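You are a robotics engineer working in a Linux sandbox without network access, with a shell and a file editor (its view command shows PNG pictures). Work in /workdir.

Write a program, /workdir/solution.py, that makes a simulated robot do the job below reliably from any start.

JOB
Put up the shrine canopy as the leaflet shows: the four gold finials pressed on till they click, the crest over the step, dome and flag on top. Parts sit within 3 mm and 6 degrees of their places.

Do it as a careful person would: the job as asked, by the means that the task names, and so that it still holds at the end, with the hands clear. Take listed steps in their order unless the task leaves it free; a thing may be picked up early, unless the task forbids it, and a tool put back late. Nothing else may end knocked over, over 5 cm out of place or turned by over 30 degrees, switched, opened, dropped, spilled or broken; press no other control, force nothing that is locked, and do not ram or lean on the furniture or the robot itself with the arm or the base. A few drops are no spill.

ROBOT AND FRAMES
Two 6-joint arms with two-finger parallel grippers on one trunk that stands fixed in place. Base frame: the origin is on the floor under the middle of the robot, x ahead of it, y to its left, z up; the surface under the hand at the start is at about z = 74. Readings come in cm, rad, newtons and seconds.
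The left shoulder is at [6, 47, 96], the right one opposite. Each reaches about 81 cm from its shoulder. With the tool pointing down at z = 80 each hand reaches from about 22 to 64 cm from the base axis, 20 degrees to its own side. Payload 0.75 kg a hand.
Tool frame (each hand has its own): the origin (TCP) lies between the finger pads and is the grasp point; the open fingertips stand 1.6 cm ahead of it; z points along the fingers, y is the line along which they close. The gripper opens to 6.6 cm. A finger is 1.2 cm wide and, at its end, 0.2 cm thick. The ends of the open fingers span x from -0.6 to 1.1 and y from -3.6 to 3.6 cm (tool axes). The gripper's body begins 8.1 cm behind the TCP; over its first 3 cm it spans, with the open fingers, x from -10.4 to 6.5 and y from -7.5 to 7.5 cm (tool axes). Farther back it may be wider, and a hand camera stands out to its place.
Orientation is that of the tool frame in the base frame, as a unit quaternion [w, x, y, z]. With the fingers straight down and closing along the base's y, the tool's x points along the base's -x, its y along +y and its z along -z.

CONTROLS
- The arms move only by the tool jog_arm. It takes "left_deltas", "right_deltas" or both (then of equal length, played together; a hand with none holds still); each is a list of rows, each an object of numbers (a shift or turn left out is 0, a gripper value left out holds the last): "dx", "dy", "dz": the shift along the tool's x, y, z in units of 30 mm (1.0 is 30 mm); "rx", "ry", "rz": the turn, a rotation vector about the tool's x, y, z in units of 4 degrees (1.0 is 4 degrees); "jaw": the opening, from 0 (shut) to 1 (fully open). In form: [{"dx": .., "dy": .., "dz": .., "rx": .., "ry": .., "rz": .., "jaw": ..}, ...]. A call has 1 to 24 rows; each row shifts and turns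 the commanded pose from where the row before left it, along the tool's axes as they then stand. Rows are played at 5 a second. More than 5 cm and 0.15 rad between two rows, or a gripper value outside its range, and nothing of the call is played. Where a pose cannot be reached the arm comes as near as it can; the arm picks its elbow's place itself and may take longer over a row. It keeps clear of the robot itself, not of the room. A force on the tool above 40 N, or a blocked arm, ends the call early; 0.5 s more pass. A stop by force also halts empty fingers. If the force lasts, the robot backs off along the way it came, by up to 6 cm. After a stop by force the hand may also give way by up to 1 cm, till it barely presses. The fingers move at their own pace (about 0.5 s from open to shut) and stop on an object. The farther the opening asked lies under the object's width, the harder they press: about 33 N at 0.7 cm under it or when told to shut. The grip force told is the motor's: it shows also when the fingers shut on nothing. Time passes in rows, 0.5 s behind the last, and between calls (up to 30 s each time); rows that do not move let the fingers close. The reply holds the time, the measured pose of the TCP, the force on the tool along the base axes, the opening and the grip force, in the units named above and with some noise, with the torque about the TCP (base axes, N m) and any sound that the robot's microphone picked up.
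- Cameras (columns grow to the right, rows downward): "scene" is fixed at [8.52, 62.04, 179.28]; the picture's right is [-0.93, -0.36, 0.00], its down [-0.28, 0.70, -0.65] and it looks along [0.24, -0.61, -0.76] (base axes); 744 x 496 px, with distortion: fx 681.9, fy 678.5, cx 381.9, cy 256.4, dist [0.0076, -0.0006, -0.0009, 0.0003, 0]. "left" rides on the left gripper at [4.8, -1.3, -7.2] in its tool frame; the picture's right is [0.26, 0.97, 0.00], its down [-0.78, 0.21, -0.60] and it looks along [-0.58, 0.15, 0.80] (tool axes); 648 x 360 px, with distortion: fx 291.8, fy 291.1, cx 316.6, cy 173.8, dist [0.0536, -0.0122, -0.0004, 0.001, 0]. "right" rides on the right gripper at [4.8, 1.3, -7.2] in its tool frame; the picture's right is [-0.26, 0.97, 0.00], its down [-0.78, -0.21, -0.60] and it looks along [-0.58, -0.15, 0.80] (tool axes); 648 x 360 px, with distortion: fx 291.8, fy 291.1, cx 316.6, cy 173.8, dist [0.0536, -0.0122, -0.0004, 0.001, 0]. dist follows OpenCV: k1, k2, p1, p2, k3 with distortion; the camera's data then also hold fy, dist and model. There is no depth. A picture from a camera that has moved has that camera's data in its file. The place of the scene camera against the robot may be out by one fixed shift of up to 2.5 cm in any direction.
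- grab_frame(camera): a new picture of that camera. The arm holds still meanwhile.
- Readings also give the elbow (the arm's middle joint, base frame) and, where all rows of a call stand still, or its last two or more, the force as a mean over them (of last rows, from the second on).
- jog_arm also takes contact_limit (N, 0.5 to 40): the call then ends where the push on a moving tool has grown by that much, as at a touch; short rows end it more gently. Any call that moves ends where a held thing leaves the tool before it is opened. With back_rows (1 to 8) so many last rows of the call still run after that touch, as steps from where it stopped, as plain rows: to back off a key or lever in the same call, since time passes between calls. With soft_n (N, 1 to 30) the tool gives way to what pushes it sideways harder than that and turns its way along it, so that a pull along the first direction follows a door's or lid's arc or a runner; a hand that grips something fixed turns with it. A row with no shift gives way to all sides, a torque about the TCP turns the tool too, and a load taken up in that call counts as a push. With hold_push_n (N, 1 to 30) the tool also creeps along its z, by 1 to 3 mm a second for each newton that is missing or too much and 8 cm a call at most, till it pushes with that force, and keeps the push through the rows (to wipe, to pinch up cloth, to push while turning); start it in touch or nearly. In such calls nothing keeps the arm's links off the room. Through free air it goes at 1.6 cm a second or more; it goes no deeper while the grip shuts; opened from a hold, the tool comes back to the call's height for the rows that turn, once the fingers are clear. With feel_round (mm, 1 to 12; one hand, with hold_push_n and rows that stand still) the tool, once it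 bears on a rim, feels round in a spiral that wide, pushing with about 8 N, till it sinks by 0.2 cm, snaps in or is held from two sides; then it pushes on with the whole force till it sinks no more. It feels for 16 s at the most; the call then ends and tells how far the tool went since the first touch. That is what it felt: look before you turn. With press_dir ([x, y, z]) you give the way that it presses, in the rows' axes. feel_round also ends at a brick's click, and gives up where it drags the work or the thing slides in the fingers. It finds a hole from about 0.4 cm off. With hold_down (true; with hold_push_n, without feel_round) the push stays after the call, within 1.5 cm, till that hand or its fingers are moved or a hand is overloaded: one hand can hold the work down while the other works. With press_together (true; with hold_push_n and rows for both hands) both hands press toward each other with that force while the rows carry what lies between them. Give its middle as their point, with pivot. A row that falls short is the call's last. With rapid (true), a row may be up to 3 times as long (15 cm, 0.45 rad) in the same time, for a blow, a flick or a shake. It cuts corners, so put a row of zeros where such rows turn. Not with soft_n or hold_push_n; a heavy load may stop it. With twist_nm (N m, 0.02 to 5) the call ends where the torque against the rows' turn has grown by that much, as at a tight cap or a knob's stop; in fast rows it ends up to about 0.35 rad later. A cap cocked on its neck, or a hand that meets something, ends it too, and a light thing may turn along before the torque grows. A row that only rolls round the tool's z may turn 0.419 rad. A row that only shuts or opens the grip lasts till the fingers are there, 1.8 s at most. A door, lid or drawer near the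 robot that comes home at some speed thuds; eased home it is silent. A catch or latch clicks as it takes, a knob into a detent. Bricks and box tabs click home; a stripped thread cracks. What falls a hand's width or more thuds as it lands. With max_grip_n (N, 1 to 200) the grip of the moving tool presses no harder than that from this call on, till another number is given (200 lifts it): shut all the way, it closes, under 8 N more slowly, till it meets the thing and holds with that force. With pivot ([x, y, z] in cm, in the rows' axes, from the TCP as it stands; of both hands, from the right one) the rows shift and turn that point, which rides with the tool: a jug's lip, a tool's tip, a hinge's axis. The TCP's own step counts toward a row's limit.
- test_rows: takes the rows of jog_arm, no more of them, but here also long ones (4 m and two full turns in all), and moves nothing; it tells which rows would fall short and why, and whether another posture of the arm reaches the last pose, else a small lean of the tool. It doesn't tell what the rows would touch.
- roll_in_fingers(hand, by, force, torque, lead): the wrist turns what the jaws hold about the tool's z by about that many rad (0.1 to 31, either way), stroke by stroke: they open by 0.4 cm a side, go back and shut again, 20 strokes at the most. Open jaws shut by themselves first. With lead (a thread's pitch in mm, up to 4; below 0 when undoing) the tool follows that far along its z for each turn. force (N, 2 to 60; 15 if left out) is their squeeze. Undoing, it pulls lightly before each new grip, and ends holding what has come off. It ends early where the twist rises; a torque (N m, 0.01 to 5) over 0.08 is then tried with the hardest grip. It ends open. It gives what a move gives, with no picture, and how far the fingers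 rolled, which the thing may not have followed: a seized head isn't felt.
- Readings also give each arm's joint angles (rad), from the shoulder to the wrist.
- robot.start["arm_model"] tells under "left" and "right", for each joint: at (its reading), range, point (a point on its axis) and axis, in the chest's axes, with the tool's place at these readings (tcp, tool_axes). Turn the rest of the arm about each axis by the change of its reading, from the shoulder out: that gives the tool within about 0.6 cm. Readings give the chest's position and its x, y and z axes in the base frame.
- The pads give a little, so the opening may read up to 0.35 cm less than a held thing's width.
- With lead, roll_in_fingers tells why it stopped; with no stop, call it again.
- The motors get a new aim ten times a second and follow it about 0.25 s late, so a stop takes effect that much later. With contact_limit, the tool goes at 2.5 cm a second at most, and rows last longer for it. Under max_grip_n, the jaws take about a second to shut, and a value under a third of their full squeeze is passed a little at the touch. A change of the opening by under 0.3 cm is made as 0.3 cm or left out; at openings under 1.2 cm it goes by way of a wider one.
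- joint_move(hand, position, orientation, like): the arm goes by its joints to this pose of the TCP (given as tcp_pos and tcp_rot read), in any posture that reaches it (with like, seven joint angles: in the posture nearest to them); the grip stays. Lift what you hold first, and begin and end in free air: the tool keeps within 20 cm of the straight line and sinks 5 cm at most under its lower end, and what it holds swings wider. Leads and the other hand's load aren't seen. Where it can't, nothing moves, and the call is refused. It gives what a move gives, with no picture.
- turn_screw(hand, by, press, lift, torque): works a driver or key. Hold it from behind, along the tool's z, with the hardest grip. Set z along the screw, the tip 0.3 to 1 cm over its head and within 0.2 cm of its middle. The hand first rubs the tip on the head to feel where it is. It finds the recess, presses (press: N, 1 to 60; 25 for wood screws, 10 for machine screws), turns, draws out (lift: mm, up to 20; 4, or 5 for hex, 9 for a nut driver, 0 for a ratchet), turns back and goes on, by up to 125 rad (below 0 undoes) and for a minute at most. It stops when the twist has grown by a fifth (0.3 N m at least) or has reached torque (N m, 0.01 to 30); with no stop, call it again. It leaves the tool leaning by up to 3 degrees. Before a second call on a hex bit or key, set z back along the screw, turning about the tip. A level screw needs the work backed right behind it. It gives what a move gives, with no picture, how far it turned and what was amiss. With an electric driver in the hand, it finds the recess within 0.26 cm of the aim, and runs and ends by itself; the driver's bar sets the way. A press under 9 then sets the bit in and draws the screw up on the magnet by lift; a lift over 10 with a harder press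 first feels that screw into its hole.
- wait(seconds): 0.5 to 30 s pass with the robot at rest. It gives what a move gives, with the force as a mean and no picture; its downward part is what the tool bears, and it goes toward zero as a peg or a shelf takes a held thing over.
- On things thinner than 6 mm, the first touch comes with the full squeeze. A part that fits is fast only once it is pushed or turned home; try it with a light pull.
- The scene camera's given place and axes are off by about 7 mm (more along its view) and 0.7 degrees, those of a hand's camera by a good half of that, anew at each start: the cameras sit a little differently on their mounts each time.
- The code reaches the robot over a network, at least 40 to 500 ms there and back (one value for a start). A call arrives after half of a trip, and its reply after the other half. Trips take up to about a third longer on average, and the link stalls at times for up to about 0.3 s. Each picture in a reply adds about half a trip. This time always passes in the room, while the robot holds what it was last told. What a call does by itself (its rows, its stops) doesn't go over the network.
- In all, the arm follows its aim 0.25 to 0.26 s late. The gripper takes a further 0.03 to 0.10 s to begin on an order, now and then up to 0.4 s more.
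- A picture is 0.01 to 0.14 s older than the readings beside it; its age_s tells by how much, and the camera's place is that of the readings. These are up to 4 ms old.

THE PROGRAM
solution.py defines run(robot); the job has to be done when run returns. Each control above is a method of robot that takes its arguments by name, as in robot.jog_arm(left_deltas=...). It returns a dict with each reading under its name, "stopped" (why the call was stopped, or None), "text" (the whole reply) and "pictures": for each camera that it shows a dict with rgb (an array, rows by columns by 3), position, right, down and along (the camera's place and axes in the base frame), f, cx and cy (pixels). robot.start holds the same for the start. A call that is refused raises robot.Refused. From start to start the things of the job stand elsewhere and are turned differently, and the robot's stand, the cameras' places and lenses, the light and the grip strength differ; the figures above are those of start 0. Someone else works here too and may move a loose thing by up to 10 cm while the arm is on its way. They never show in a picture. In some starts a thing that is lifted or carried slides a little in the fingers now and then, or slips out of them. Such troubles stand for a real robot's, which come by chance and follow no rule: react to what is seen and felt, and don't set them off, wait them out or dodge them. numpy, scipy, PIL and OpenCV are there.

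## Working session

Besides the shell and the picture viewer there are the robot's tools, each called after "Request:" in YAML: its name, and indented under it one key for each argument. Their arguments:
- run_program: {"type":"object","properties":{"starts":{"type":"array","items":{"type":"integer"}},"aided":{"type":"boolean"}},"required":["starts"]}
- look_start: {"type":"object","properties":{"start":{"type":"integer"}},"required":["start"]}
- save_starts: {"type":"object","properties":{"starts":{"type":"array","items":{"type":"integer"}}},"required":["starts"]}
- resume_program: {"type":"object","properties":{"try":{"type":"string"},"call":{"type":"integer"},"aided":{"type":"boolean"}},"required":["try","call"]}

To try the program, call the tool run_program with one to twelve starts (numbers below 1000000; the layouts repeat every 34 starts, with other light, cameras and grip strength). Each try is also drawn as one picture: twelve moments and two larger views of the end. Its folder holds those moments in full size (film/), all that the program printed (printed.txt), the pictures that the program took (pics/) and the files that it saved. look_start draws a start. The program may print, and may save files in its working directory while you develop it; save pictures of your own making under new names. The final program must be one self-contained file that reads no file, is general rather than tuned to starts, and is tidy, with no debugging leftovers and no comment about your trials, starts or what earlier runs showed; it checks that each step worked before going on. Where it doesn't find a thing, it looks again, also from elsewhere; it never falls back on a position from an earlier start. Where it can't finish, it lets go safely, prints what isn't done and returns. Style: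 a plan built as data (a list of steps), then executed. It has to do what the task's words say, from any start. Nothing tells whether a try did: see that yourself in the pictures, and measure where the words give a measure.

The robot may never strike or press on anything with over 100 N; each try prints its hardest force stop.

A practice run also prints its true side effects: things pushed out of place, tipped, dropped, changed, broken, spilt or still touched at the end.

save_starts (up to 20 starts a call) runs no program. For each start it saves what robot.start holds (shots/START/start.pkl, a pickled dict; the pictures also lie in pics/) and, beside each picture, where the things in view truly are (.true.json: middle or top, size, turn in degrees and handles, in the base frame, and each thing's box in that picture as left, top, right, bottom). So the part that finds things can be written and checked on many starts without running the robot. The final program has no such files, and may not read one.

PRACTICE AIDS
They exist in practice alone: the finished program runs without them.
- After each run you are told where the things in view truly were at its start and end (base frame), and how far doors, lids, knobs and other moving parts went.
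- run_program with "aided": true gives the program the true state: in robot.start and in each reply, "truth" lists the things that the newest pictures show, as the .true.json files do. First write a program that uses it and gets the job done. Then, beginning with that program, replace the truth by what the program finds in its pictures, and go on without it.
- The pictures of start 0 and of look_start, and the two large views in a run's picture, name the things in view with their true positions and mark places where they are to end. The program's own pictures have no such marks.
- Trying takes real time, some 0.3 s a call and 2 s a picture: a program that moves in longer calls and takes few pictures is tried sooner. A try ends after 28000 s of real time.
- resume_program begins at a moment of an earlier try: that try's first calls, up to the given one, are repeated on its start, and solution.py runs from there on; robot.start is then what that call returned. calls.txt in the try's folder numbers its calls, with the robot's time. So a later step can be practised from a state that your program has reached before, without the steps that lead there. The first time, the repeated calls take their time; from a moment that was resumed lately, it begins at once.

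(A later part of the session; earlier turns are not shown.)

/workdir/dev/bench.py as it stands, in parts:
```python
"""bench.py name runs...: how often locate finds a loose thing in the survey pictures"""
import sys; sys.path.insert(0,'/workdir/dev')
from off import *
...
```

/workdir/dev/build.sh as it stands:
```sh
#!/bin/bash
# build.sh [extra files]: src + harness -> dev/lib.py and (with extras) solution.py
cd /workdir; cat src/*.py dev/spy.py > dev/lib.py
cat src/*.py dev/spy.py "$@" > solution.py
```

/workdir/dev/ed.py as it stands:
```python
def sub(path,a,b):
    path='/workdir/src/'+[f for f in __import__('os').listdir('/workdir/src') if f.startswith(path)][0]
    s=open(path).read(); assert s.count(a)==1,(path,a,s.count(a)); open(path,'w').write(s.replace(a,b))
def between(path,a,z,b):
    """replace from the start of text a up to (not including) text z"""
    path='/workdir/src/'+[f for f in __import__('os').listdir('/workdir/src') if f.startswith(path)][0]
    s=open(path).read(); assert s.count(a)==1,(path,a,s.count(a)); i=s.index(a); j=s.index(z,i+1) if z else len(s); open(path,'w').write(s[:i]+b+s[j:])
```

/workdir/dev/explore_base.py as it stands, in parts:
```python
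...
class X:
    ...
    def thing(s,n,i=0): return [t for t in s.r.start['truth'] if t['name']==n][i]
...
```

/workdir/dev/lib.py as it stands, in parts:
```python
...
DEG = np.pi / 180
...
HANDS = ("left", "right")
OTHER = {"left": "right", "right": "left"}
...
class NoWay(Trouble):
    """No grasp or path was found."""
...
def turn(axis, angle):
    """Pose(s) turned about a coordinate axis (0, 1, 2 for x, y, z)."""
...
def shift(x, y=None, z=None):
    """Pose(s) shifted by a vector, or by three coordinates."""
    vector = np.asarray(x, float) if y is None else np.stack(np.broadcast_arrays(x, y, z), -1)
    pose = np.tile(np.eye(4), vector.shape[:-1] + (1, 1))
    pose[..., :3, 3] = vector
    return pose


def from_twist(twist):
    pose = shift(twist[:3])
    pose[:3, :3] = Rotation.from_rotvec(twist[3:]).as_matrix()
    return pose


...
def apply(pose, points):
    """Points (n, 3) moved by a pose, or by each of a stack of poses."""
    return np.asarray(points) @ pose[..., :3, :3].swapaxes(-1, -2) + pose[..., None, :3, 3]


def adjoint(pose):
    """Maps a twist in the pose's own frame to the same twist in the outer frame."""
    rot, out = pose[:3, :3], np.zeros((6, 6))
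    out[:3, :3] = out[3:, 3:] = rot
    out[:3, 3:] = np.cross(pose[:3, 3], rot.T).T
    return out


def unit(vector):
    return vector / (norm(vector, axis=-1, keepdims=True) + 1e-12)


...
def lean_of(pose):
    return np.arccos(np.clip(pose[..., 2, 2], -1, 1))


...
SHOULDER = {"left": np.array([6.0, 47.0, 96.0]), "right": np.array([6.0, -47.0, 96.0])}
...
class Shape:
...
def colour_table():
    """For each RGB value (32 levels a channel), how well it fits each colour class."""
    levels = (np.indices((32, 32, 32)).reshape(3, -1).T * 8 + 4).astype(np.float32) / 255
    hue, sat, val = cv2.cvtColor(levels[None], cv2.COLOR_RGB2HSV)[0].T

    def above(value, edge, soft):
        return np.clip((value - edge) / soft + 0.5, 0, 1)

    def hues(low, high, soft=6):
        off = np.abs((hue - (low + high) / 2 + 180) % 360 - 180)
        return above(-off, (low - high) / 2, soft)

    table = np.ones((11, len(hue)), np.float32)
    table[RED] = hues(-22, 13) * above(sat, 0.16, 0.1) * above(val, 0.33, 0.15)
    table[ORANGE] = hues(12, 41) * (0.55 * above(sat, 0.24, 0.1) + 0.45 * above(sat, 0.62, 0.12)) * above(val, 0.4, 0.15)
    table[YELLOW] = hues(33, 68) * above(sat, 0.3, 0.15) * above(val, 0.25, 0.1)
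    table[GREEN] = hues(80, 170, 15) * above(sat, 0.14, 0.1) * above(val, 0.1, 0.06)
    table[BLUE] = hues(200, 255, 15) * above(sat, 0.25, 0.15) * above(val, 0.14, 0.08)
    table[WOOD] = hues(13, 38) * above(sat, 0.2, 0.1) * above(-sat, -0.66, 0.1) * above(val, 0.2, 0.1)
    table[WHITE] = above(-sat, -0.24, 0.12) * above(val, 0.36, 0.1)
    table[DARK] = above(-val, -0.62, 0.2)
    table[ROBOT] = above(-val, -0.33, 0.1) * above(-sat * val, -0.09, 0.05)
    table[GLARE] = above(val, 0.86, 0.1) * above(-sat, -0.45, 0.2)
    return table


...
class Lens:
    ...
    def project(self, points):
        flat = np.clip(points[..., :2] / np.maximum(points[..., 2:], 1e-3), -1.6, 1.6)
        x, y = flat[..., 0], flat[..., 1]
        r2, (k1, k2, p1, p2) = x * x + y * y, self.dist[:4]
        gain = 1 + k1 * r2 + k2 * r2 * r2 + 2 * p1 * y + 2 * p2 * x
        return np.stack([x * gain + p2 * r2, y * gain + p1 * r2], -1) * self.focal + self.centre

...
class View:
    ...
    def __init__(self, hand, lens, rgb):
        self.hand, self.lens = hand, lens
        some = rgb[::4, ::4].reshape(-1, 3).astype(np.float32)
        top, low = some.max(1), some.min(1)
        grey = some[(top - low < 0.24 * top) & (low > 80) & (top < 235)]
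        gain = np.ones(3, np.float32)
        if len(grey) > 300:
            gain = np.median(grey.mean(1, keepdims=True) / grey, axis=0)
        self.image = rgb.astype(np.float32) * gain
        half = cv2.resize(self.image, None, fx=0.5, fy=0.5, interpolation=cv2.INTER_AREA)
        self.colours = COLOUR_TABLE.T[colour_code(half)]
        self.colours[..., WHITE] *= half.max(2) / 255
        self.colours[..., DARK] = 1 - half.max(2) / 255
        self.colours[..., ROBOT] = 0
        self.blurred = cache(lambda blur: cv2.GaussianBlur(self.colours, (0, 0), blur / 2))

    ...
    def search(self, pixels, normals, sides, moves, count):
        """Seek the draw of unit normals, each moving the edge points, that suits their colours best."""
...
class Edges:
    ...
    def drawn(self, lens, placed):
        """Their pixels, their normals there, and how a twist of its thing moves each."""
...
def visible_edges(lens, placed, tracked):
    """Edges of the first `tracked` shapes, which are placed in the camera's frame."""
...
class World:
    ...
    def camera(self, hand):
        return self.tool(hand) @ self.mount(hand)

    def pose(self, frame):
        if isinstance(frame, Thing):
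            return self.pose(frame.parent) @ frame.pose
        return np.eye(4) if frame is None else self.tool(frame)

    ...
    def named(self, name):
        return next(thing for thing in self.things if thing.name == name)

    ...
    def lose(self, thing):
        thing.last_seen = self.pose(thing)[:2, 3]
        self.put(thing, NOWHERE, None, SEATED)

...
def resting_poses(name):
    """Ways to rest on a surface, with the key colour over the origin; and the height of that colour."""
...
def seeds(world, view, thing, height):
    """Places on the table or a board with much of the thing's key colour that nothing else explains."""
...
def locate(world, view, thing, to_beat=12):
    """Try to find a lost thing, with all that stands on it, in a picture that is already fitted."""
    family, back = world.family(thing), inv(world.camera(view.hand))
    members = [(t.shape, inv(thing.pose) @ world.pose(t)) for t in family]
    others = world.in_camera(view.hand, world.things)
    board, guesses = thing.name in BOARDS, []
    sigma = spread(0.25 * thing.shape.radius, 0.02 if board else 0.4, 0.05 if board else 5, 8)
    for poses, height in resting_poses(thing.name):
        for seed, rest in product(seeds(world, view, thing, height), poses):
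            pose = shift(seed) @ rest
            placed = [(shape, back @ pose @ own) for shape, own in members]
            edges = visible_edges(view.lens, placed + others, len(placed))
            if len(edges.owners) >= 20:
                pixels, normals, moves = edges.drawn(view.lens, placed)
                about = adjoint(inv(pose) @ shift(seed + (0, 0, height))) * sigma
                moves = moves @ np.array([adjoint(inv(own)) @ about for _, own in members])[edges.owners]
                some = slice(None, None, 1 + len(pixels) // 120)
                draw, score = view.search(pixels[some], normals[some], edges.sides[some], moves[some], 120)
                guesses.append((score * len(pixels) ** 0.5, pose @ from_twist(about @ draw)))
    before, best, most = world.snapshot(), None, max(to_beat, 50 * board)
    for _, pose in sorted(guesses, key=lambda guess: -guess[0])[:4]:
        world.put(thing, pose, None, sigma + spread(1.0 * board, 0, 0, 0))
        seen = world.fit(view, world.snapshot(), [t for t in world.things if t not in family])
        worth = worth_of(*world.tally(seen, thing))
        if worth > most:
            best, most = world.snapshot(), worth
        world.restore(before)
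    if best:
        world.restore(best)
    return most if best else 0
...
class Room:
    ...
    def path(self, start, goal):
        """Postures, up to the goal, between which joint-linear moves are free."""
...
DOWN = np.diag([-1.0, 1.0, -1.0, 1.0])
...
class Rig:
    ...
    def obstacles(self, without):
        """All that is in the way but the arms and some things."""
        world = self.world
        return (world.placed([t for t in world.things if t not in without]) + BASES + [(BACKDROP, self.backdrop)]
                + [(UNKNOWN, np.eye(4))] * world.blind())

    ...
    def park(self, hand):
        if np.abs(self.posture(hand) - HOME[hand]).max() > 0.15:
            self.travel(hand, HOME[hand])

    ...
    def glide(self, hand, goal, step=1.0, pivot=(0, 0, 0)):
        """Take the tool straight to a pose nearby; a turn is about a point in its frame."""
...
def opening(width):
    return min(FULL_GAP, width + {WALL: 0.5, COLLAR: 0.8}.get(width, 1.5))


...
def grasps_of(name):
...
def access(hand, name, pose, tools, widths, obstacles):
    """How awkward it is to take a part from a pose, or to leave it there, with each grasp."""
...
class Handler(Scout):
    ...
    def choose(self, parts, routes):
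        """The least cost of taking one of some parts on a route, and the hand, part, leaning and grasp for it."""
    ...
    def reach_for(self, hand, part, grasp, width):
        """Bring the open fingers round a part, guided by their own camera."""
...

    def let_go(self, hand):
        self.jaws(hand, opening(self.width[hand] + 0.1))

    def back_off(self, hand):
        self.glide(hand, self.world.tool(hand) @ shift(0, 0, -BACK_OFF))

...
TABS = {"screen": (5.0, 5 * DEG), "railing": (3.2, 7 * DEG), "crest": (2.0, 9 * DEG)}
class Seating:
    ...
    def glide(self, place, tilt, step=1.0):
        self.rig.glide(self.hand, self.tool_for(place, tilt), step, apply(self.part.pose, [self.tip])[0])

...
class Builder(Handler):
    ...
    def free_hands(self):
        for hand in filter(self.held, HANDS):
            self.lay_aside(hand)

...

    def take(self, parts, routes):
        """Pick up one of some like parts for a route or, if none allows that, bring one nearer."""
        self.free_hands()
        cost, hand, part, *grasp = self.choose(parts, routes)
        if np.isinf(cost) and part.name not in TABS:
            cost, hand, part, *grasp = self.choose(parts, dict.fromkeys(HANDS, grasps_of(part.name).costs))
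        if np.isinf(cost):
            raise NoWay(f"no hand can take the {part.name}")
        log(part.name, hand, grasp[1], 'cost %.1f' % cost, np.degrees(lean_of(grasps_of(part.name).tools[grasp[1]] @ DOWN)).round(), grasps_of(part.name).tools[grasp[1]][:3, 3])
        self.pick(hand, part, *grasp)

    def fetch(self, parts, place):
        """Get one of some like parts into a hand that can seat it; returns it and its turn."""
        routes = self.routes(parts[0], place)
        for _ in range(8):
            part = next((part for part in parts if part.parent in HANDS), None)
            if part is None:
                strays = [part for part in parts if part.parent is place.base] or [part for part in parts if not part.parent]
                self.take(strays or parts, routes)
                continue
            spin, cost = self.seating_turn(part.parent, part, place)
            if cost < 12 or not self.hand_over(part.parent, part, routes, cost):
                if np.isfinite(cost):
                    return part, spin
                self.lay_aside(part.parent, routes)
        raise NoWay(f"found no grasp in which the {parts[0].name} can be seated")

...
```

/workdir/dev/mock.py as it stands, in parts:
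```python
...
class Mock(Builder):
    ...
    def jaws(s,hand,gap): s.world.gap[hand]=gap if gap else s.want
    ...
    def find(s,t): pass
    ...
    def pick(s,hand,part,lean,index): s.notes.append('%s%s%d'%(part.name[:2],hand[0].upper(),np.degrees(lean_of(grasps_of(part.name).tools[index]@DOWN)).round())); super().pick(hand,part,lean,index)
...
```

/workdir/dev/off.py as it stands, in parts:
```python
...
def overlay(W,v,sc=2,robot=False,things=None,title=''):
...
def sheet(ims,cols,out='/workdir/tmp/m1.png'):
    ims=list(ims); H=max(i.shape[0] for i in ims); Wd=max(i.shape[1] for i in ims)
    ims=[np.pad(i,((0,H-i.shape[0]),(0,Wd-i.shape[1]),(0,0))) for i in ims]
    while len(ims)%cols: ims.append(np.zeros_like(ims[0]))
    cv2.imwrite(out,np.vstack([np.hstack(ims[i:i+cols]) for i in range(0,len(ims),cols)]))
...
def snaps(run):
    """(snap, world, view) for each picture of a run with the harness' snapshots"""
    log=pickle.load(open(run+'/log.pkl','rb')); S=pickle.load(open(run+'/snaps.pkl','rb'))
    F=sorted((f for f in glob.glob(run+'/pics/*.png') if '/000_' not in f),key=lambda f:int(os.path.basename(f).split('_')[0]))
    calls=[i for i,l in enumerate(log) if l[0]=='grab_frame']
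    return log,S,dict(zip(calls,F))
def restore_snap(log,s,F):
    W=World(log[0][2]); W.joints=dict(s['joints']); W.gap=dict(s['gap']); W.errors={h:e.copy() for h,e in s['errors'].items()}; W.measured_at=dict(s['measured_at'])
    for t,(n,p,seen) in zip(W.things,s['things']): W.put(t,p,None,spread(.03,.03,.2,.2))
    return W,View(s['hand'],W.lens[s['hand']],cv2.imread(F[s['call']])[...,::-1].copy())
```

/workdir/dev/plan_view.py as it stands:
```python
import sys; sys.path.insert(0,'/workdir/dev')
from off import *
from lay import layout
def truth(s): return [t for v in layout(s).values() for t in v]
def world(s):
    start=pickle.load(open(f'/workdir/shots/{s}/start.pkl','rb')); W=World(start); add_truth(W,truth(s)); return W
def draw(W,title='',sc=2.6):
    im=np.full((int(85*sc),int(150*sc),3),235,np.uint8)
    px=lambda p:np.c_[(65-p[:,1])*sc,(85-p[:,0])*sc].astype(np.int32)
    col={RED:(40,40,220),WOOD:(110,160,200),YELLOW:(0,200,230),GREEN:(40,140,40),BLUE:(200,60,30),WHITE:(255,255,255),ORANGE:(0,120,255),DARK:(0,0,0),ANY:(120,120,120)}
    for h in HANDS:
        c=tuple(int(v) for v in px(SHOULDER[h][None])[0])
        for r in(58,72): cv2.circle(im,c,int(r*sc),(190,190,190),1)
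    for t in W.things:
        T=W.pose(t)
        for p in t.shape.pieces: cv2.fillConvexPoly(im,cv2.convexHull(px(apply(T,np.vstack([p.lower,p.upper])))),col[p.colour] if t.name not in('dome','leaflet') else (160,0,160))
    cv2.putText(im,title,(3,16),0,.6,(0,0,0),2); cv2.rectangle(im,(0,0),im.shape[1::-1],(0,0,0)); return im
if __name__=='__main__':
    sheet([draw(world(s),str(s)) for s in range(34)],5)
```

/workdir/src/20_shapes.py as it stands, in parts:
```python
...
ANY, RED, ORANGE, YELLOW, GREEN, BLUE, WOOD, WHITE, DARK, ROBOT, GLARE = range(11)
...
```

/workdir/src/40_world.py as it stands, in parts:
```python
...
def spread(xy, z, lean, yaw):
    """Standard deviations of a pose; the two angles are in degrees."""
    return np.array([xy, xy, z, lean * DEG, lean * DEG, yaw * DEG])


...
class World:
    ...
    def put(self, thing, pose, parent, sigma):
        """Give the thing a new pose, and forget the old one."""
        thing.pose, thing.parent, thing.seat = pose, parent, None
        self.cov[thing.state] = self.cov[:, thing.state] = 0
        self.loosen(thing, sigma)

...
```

View /workdir/tmp/m1.png

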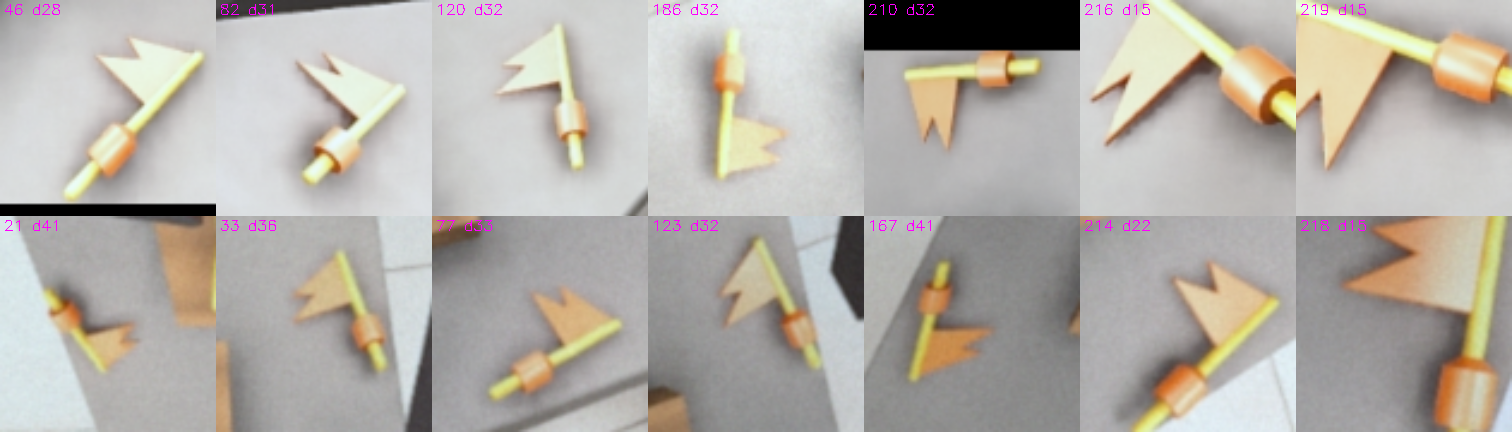

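```bash
cd /workdir && cat > tmp/e3.py <<'EOF'
import sys; sys.path.insert(0,'/workdir/dev')
from ed import *
sub('30','''        self.image = rgb.astype(np.float32) * gain
''','''        image = rgb.astype(np.float32)
        self.image = image * (gain + np.maximum(0, 1 - gain) * np.clip((image - 225) / 30, 0, 1))
''')
sub('30','''    table[ORANGE] = hues(12, 41) * (0.55 * above(sat, 0.24, 0.1) + 0.45 * above(sat, 0.62, 0.12)) * above(val, 0.4, 0.15)
''','''    table[ORANGE] = hues(12, 43) * (0.6 * above(sat, 0.17, 0.1) + 0.4 * above(sat, 0.62, 0.12)) * above(val, 0.4, 0.15)
    table[ORANGE] = np.maximum(table[ORANGE], 0.6 * hues(12, 66) * above(sat, 0.08, 0.06) * above(val, 0.93, 0.06))
''')
EOF
python3 tmp/e3.py; bash dev/build.sh; (OMP_NUM_THREADS=1 python3 dev/bench.py flag 024 025 > tmp/b1.txt &  OMP_NUM_THREADS=1 python3 dev/bench.py dome 024 025 > tmp/b2.txt; wait); cat tmp/b1.txt tmp/b2.txt
```

```text
/024_start0 tilt 96 21:-0 33:-0 77:56 123:-0 167:57 214:69 218:78
024_start18 tilt 96 22:-0 67:72 68:75 72:32
025_start22 tilt 96 16:57 65:77 68:70
025_start26 tilt 95 15:51 18:30 33:54 63:53 66:52
025_start27 tilt 2 22:-0 34:34 63:21 64:-0 65:26 68:-0 78:-0 82:33 85:42 88:-0 91:19
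/025_start4 tilt 96 25:-0 31:25 64:46 67:59
/025_start6 tilt 96 46:31 82:-0 120:-0 186:44 210:49 216:80 219:61
/025_start7 tilt 96 28:64 34:63 63:70 64:75
visible, found, wrong [44 32  0]
/024_start0 tilt 0 24:42 52:29 90:-0 133:78 136:-0 164:47 173:48 200:27 223:92 224:92
024_start18 tilt 0 22:67 25:91 28:79 31:73 37:73 60:46 72:75 76:97
025_start22 tilt 0 16:78 19:78 35:49 72:96 75:91
025_start26 tilt 0 15:81 30:40 33:76 45:35 57:57 69:85 70:90
025_start27 tilt 0 16:-0 31:75 45:45 51:73 57:WRONG17 95:75 98:84
/025_start4 tilt 0 31:-0 45:58 52:53 58:64 71:76 74:87
/025_start6 tilt 122 16:32 25:72 28:37 31:79 37:69 52:88 64:68 112:50 165:47 180:WRONG18 186:78 189:45 192:62 207:62 216:-0 225:97 228:93
/025_start7 tilt 0 16:40 25:51 37:99 45:48 51:85 54:51 57:35 67:97 70:95
visible, found, wrong [63 57  2]
```

```bash
cd /workdir && cat > tmp/f3.py <<'EOF'
import sys; sys.path.insert(0,'/workdir/dev')
from off import *
import lib
ims=[]
for run,calls in (('025_start6',(82,120)),('024_start0',(21,33,123)),('025_start4',(25,)),('024_start18',(22,))):
    log,S,F=snaps('runs/'+run)
    end=int([l for l in open('runs/'+run+'/log.txt') if '== get the flag' in l][0].split()[0])
    P=[t['centre'] for t in log[0][2]['truth']+log[end][2]['truth'] if 'flag' in t['name']][0]
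    for s in S:
        if s['call'] not in calls: continue
        W,v=restore_snap(log,s,F); t=W.named('flag'); W.lose(t); p=apply(inv(W.camera(v.hand)),[P]); u=v.lens.project(p)[0]
        print(run,s['call'],P,[q.round(1) for q in seeds(W,v,t,.3)])
        ws=[]; wo=lib.worth_of
        lib.worth_of=lambda m,e:(ws.append((m,e,W.pose(t)[:3,3].round(1))),wo(m,e))[1]
        print(locate(W,v,t,-100),ws); lib.worth_of=wo
        im=overlay(W,v,3,things=[t]); 
        im=np.pad(im,((150,150),(150,150),(0,0))); x,y=(u*3).astype(int)+150
        ims.append(im[y-110:y+110,x-110:x+110])
sheet(ims,7)
EOF
python3 tmp/f3.py; sed -n '/^def overlay/,/^def snaps/p' dev/off.py | tail -12
```

```text
025_start6 82 [32.3, 12.2, 74.4] [array([31.6, 11.4, 74. ]), array([23.8, 41.6, 74. ]), array([56.3, 20.6, 76. ]), array([34.2,  9.6, 74. ])]
0 [(np.int64(2), np.int64(8), array([51.4, 20.7, 77.3])), (np.int64(6), np.int64(28), array([50.1, 22.2, 77.2])), (np.int64(9), np.int64(31), array([48.7, 21. , 77.7])), (np.int64(2), np.int64(13), array([50.2, 22.1, 77.5]))]
025_start6 120 [32.3, 12.2, 74.4] [array([31.2, 11.3, 74. ]), array([ 52.4, -26.5,  79.5]), array([ 54. , -24. ,  77.2]), array([70.3, -9.2, 74. ])]
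1.0 [(np.int64(2), np.int64(15), array([57.3, 28.1, 76.5])), (np.int64(7), np.int64(24), array([51.5, 26.6, 77.1])), (np.int64(1), np.int64(1), array([51.9, 28. , 76.8])), (np.int64(5), np.int64(34), array([52. , 25.9, 77.4]))]
024_start0 21 [24.1, -63.6, 74.4] [array([ 23.1, -64.6,  74. ]), array([ 49.3, -51.6,  79.4]), array([ 34.5, -48.2,  76. ]), array([ 34. , -56.8,  76. ])]
28.0 [(np.int64(4), np.int64(7), array([ 33.8, -59.2,  76.3])), (np.int64(34), np.int64(39), array([ 22.1, -61.6,  75. ])), (np.int64(14), np.int64(28), array([ 34.8, -56.8,  76.9])), (np.int64(13), np.int64(25), array([ 34.9, -52.7,  77.9]))]
024_start0 33 [24.1, -63.6, 74.4] [array([ 23.1, -64.5,  74. ]), array([ 32.7, -47.9,  76. ]), array([ 34.3, -55.1,  76. ]), array([ 32.2, -39.4,  75. ])]
1.8000000000000007 [(np.int64(10), np.int64(30), array([ 33.4, -58.5,  76.7])), (np.int64(1), np.int64(1), array([ 34.4, -54.5,  76. ])), (np.int64(7), np.int64(24), array([ 34.3, -54.6,  77.1])), (np.int64(15), np.int64(26), array([ 34. , -55.1,  77. ]))]
024_start0 123 [24.1, -63.6, 74.4] [array([ 22.8, -63.5,  74. ]), array([ 51.1, -63.8,  75. ]), array([ 33.8, -59.6,  76. ]), array([ 42.1, -63.1,  75.2])]
0 [(np.int64(8), np.int64(32), array([ 34. , -61.2,  77.3])), (np.int64(12), np.int64(34), array([ 34.4, -55.9,  76.7])), (np.int64(13), np.int64(27), array([ 34.1, -61.4,  76.4])), (np.int64(11), np.int64(37), array([ 34.3, -61. ,  77.1]))]
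025_start4 25 [71.5, -16.0, 74.4] [array([47.9,  0.1, 75.4]), array([ 73. , -17.6,  74. ]), array([ 44.5, -23. ,  76. ]), array([42.4, 12.6, 74.6])]
11.2 [(np.int64(11), np.int64(20), array([42.3, 17.2, 76.7])), (np.int64(12), np.int64(34), array([48. ,  2.4, 76.6])), (np.int64(16), np.int64(20), array([ 68.7, -17.9,  75.5])), (np.int64(3), np.int64(7), array([44.2, 16.5, 76.5]))]
024_start18 22 [56.1, -9.7, 74.4] [array([34.9, -8.2, 74. ]), array([56.8, -9.6, 74. ]), array([ 36.1, -34.1,  76. ]), array([ 50.6, -26.1,  79.5])]
29.2 [(np.int64(16), np.int64(54), array([ 35.8, -35. ,  76.9])), (np.int64(8), np.int64(28), array([ 35.7, -32.6,  77.3])), (np.int64(34), np.int64(38), array([54.1, -9.7, 74.6])), (np.int64(1), np.int64(11), array([ 36.3, -35.2,  75.6]))]
    im=im[::-1,::-1].copy(); cv2.putText(im,title,(5,18),0,.6,(255,0,255),2); return im
def sheet(ims,cols,out='/workdir/tmp/m1.png'):
    ims=list(ims); H=max(i.shape[0] for i in ims); Wd=max(i.shape[1] for i in ims)
    ims=[np.pad(i,((0,H-i.shape[0]),(0,Wd-i.shape[1]),(0,0))) for i in ims]
    while len(ims)%cols: ims.append(np.zeros_like(ims[0]))
    cv2.imwrite(out,np.vstack([np.hstack(ims[i:i+cols]) for i in range(0,len(ims),cols)]))
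def cal18(W):
    W.errors['left'][0]=np.radians([-.2,.5,-.5,-.4,2.2,-2.9]); W.errors['right'][0]=np.radians([.4,.6,-1.1,-1.3,1.5,2.2])
    W.errors['left'][1]=np.r_[-.36,.3,.45,np.radians([-.28,-.05,.17])]; W.errors['right'][1]=np.r_[-.02,-.2,-.44,np.radians([-.22,-.31,-.12])]
    for k in(0,18): W.cov[k:k+12,k:k+12]*=.05
def errs(W): return ' | '.join('%s %s %s'%(np.degrees(e[0]).round(1),e[1,:3].round(2),np.degrees(e[1,3:]).round(1)) for e in W.errors.values())
def snaps(run):
```

View /workdir/tmp/m1.png

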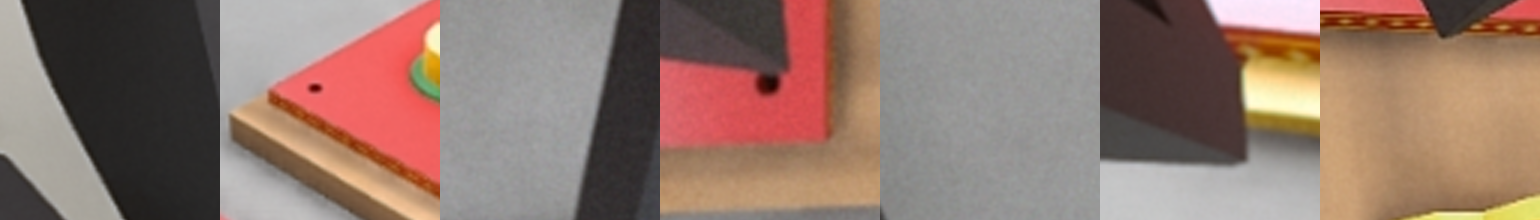

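```bash
cd /workdir && cat > tmp/e4.py <<'EOF'
import sys; sys.path.insert(0,'/workdir/dev')
from ed import *
between('45','''    for poses, height in resting_poses(thing.name):''','''    before, best, most''','''    for poses, height in resting_poses(thing.name):
        for seed in seeds(world, view, thing, height):
            here = []
            for pose in shift(seed) @ poses:
                placed = [(shape, back @ pose @ own) for shape, own in members]
                edges = visible_edges(view.lens, placed + others, len(placed))
                if len(edges.owners) >= 20:
                    pixels, normals, moves = edges.drawn(view.lens, placed)
                    about = adjoint(inv(pose) @ shift(seed + (0, 0, height))) * sigma
                    moves = moves @ np.array([adjoint(inv(own)) @ about for _, own in members])[edges.owners]
                    some = slice(None, None, 1 + len(pixels) // 120)
                    draw, score = view.search(pixels[some], normals[some], edges.sides[some], moves[some], 120)
                    here.append((score * len(pixels) ** 0.5, pose @ from_twist(about @ draw)))
            guesses += sorted(here, key=lambda guess: -guess[0])[:4 if board else 2]
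''')
sub('45','''    for _, pose in sorted(guesses, key=lambda guess: -guess[0])[:4]:''','''    for _, pose in sorted(guesses, key=lambda guess: -guess[0])[:4 if board else 20]:''')
EOF
python3 tmp/e4.py; bash dev/build.sh; time (OMP_NUM_THREADS=1 python3 dev/bench.py flag 024 025 > tmp/b1.txt &  OMP_NUM_THREADS=1 python3 dev/bench.py dome 024 025 > tmp/b2.txt; wait); cat tmp/b1.txt tmp/b2.txt
```

```text
/024_start0 tilt 96 21:32 33:45 77:56 123:41 167:58 214:64 218:78
024_start18 tilt 96 22:33 67:75 68:75 72:36
025_start22 tilt 96 16:51 65:81 68:63
025_start26 tilt 95 15:52 18:WRONG34 33:53 63:41 66:53
025_start27 tilt 2 22:17 34:36 63:22 64:27 65:31 68:WRONG12 78:14 82:34 85:40 88:30 91:47
/025_start4 tilt 96 25:13 31:23 64:49 67:54
/025_start6 tilt 96 46:32 72:44 82:50 96:37 120:47 186:45 204:23 210:48 216:81 219:54
/025_start7 tilt 96 28:63 34:66 63:69 64:70
visible, found, wrong [44 42  2]
/024_start0 tilt 0 24:49 52:33 90:44 133:79 136:54 164:49 173:WRONG51 200:25 223:90 224:91
024_start18 tilt 0 22:73 25:91 28:78 31:72 37:WRONG79 60:47 72:77 76:100
025_start22 tilt 0 16:70 19:83 35:WRONG53 72:95 75:89
025_start26 tilt 0 15:82 30:40 33:77 45:37 57:WRONG78 69:88 70:89
025_start27 tilt 0 16:46 31:76 45:47 51:75 57:19 95:77 98:85
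/025_start4 tilt 0 31:49 45:51 52:59 58:WRONG78 71:71 74:81
/025_start6 tilt 122 16:28 25:70 28:43 31:81 37:68 52:93 64:67 72:15 112:45 120:WRONG30 165:48 186:71 189:46 192:60 207:WRONG66 216:-0 225:92 228:91
/025_start7 tilt 0 16:48 25:53 28:WRONG22 37:100 45:WRONG46 51:77 54:52 57:WRONG33 67:97 70:97
visible, found, wrong [63 54 10]
real	3m54.734s
user	6m51.070s
sys	0m0.976s
```

```bash
cd /workdir && cat > tmp/f3.py <<'EOF'
import sys; sys.path.insert(0,'/workdir/dev')
from off import *
import lib
ims=[]
for run,calls in (('024_start0',(173,)),('024_start18',(37,)),('025_start26',(57,)),('025_start4',(58,)),('025_start6',(207,)),('025_start7',(28,45,57))):
    log,S,F=snaps('runs/'+run)
    end=int([l for l in open('runs/'+run+'/log.txt') if '== get the flag' in l][0].split()[0])
    P=[t['centre'] for t in log[0][2]['truth']+log[end][2]['truth'] if 'dome' in t['name']][0]
    for s in S:
        if s['call'] not in calls: continue
        W,v=restore_snap(log,s,F); t=W.named('dome'); W.lose(t); p=apply(inv(W.camera(v.hand)),[P]); u=v.lens.project(p)[0]
        ws=[]; wo=lib.worth_of
        lib.worth_of=lambda m,e:(ws.append((int(wo(m,e)),int(m),int(e),W.pose(t)[:3,3].round(1),int(57.3*lean_of(t.pose)))),wo(m,e))[1]
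        w=locate(W,v,t); print(run,s['call'],P,sorted(ws,key=lambda w:-w[0])[:4]); lib.worth_of=wo
        im=overlay(W,v,2,things=[t])[::-1,::-1]; 
        im=np.pad(im,((150,150),(150,150),(0,0))); x,y=(u*2).astype(int)+150
        ims.append(im[y-95:y+95,x-95:x+95][::-1,::-1])
sheet(ims,8)
EOF
python3 tmp/f3.py
```

```text
024_start0 173 [58.7, -28.1, 77.1] [(51, 51, 51, array([ 58. , -28. ,  75.4]), 1), (42, 42, 42, array([ 58.5, -31.4,  75.8]), 1), (12, 36, 56, array([ 59.2, -28.2,  77.4]), 147), (-13, 8, 26, array([34.9, -3.3, 80.1]), 112)]
024_start18 37 [33.7, -11.9, 77.1] [(75, 77, 78, array([ 34.1, -12. ,  74.9]), 1), (74, 78, 81, array([29.2, -9.5, 74.9]), 5), (4, 50, 88, array([ 34.3, -11.6,  77. ]), 146), (-10, 51, 102, array([ 34.9, -11.7,  76.7]), 142)]
025_start26 57 [29.3, -28.5, 77.1] [(69, 77, 83, array([ 29. , -29.2,  75.2]), 0), (67, 76, 83, array([ 26.7, -29.2,  75.2]), 0), (-6, 16, 35, array([ 63.1, -21.8,  77. ]), 122), (-10, 41, 84, array([ 25.8, -31.2,  77.3]), 127)]
025_start4 58 [38.8, -7.0, 77.1] [(77, 81, 84, array([40.2, -1.5, 75.1]), 5), (67, 72, 76, array([39.4, -7.1, 75.2]), 1), (4, 49, 86, array([38.8, -9.4, 77.2]), 130), (-10, 40, 82, array([38.7, -8.9, 77.5]), 130)]
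025_start6 207 [41.2, -6.3, 76.5] [(67, 70, 72, array([42.4, -7.9, 77.6]), 119), (60, 64, 67, array([42.5, -7.7, 77.2]), 120), (3, 36, 63, array([41.7, -6.4, 75.1]), 30), (-4, 45, 86, array([40.8, -6.4, 75.7]), 9)]
025_start7 28 [39.8, -24.3, 77.1] [(29, 33, 36, array([ 40. , -24.3,  75.3]), 0), (7, 18, 27, array([ 39.1, -22.2,  77.2]), 141), (-13, 18, 44, array([ 39.5, -22.1,  77.6]), 134), (-24, 15, 48, array([ 43.6, -62.1,  80.7]), 129)]
025_start7 45 [39.8, -24.3, 77.1] [(50, 55, 59, array([ 37.2, -21.1,  75. ]), 5), (45, 49, 52, array([ 40.4, -24.2,  75. ]), 1), (15, 45, 70, array([ 40.9, -25.2,  77. ]), 149), (6, 41, 70, array([ 37.8, -21.6,  77.3]), 132)]
025_start7 57 [39.8, -24.3, 77.1] [(36, 40, 43, array([ 40.3, -24.1,  75.7]), 1), (29, 34, 38, array([ 43.1, -19.4,  75.2]), 6), (18, 33, 45, array([ 41. , -18.6,  76.8]), 133), (12, 27, 39, array([ 39.4, -26.2,  77.4]), 140)]
```

View /workdir/tmp/m1.png

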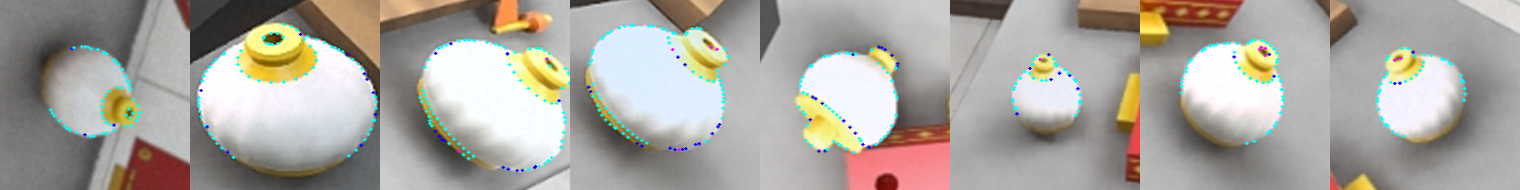

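```bash
cd /workdir && cat > tmp/e5.py <<'EOF'
import sys; sys.path.insert(0,'/workdir/dev')
from ed import *
sub('80','''    def let_go(self, hand):''','''    def pull_nearer(self, part):
        """Pinch a loose part askew, where no proper grasp reaches it, and pull it towards the shoulder."""
        world, grasps, takes = self.world, grasps_of(part.name), []
        tools = part.pose @ grasps.tools
        tips, widths = shift(apply(tools, [(0, 0, 1.2)])[:, 0]), grasps.widths + 0.7
        for hand, swivel in product(HANDS, (-45, -30, -15, 15, 30, 45)):
            askew = tips @ turn(2, swivel * DEG) @ inv(tips) @ tools
            costs = abs(swivel) / 10 + access(hand, part.name, np.eye(4), askew, widths, self.obstacles([]))
            takes.append((costs.min(), hand, askew[costs.argmin()], widths[costs.argmin()]))
        cost, hand, tool, width = min(takes, key=lambda take: take[0])
        log('   pull', hand, cost, tool[:3, 3], tool[:3, 2], width)
        if np.isinf(cost):
            raise NoWay(f"no hand can reach the {part.name}")
        self.park(OTHER[hand])
        self.reach_for(hand, part, inv(part.pose) @ tool, width)
        self.jaws(hand, 0)
        step = shift(*5 * unit((SHOULDER[hand] - tool[:3, 3])[:2]), 0)
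        self.glide(hand, shift(0, 0, 0.4) @ step @ world.tool(hand))
        self.jaws(hand, opening(width))
        world.put(part, step @ part.pose, None, spread(1.0, 0.2, 5, 20))
        self.back_off(hand)
        self.find(part)

    def let_go(self, hand):''')
between('90','''    def take(self, parts, routes):''','''    def fetch(''','''    def take(self, parts, routes):
        """Pick up one of some like parts for a route or, if none allows that, in any way."""
        self.free_hands()
        for _ in range(3):
            cost, hand, part, *grasp = self.choose(parts, routes)
            if np.isinf(cost) and part.name not in TABS:
                cost, hand, part, *grasp = self.choose(parts, dict.fromkeys(HANDS, grasps_of(part.name).costs))
            if np.isfinite(cost):
                log(part.name, hand, grasp[1], 'cost %.1f' % cost, np.degrees(lean_of(grasps_of(part.name).tools[grasp[1]] @ DOWN)).round(), grasps_of(part.name).tools[grasp[1]][:3, 3])
                return self.pick(hand, part, *grasp)
            if part.parent is None:
                self.pull_nearer(part)
        raise NoWay(f"no hand can take the {part.name}")

''')
EOF
python3 tmp/e5.py; bash dev/build.sh; (FAST=1 OMP_NUM_THREADS=1 V=pull python3 dev/mock.py 4 104 > tmp/b1.txt &  OMP_NUM_THREADS=1 V=pull python3 dev/mock.py 22 > tmp/b2.txt; wait); cat tmp/b1.txt tmp/b2.txt
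```

```text
   pull right 5.915601942056674 [ 69.4  -17.45  75.68] [ 0.58  0.24 -0.78] 2.0
4 cpu 50 101 doR0 DRAW-pl flR135 DOWN scL15 raL30 raL16 > piL45 piL15 piL30 piL15 roR15 fiL45 fiL30 fiL15 fiL0 crR15 doR15 flR100 > OK
   pull left inf [ 70.98 -15.42  74.51] [-0.6   0.79  0.1 ] 2.0
   pull left inf [ 70.98 -15.42  74.51] [-0.6   0.79  0.1 ] 2.0
   pull left inf [ 70.98 -15.42  74.51] [-0.6   0.79  0.1 ] 2.0
   pull left inf [ 70.98 -15.42  74.51] [-0.6   0.79  0.1 ] 2.0
   pull left inf [ 70.98 -15.42  74.51] [-0.6   0.79  0.1 ] 2.0
   pull left inf [ 70.98 -15.42  74.51] [-0.6   0.79  0.1 ] 2.0
   pull left inf [ 70.98 -15.42  74.51] [-0.6   0.79  0.1 ] 2.0
104 cpu 3 7 doR0 DRAW-pl [get the flag out of the way: no hand can reach the flag] [Not done: get the flag out of the way, get the dome out of t]
22 cpu 66 137 DRAW-pl scL15 raL16 raL30 piL30 piL15 piL15 piL0 roR15 fiL30 fiL15 fiL0 fiL0 crR0 doR15 flR105 > OK
```

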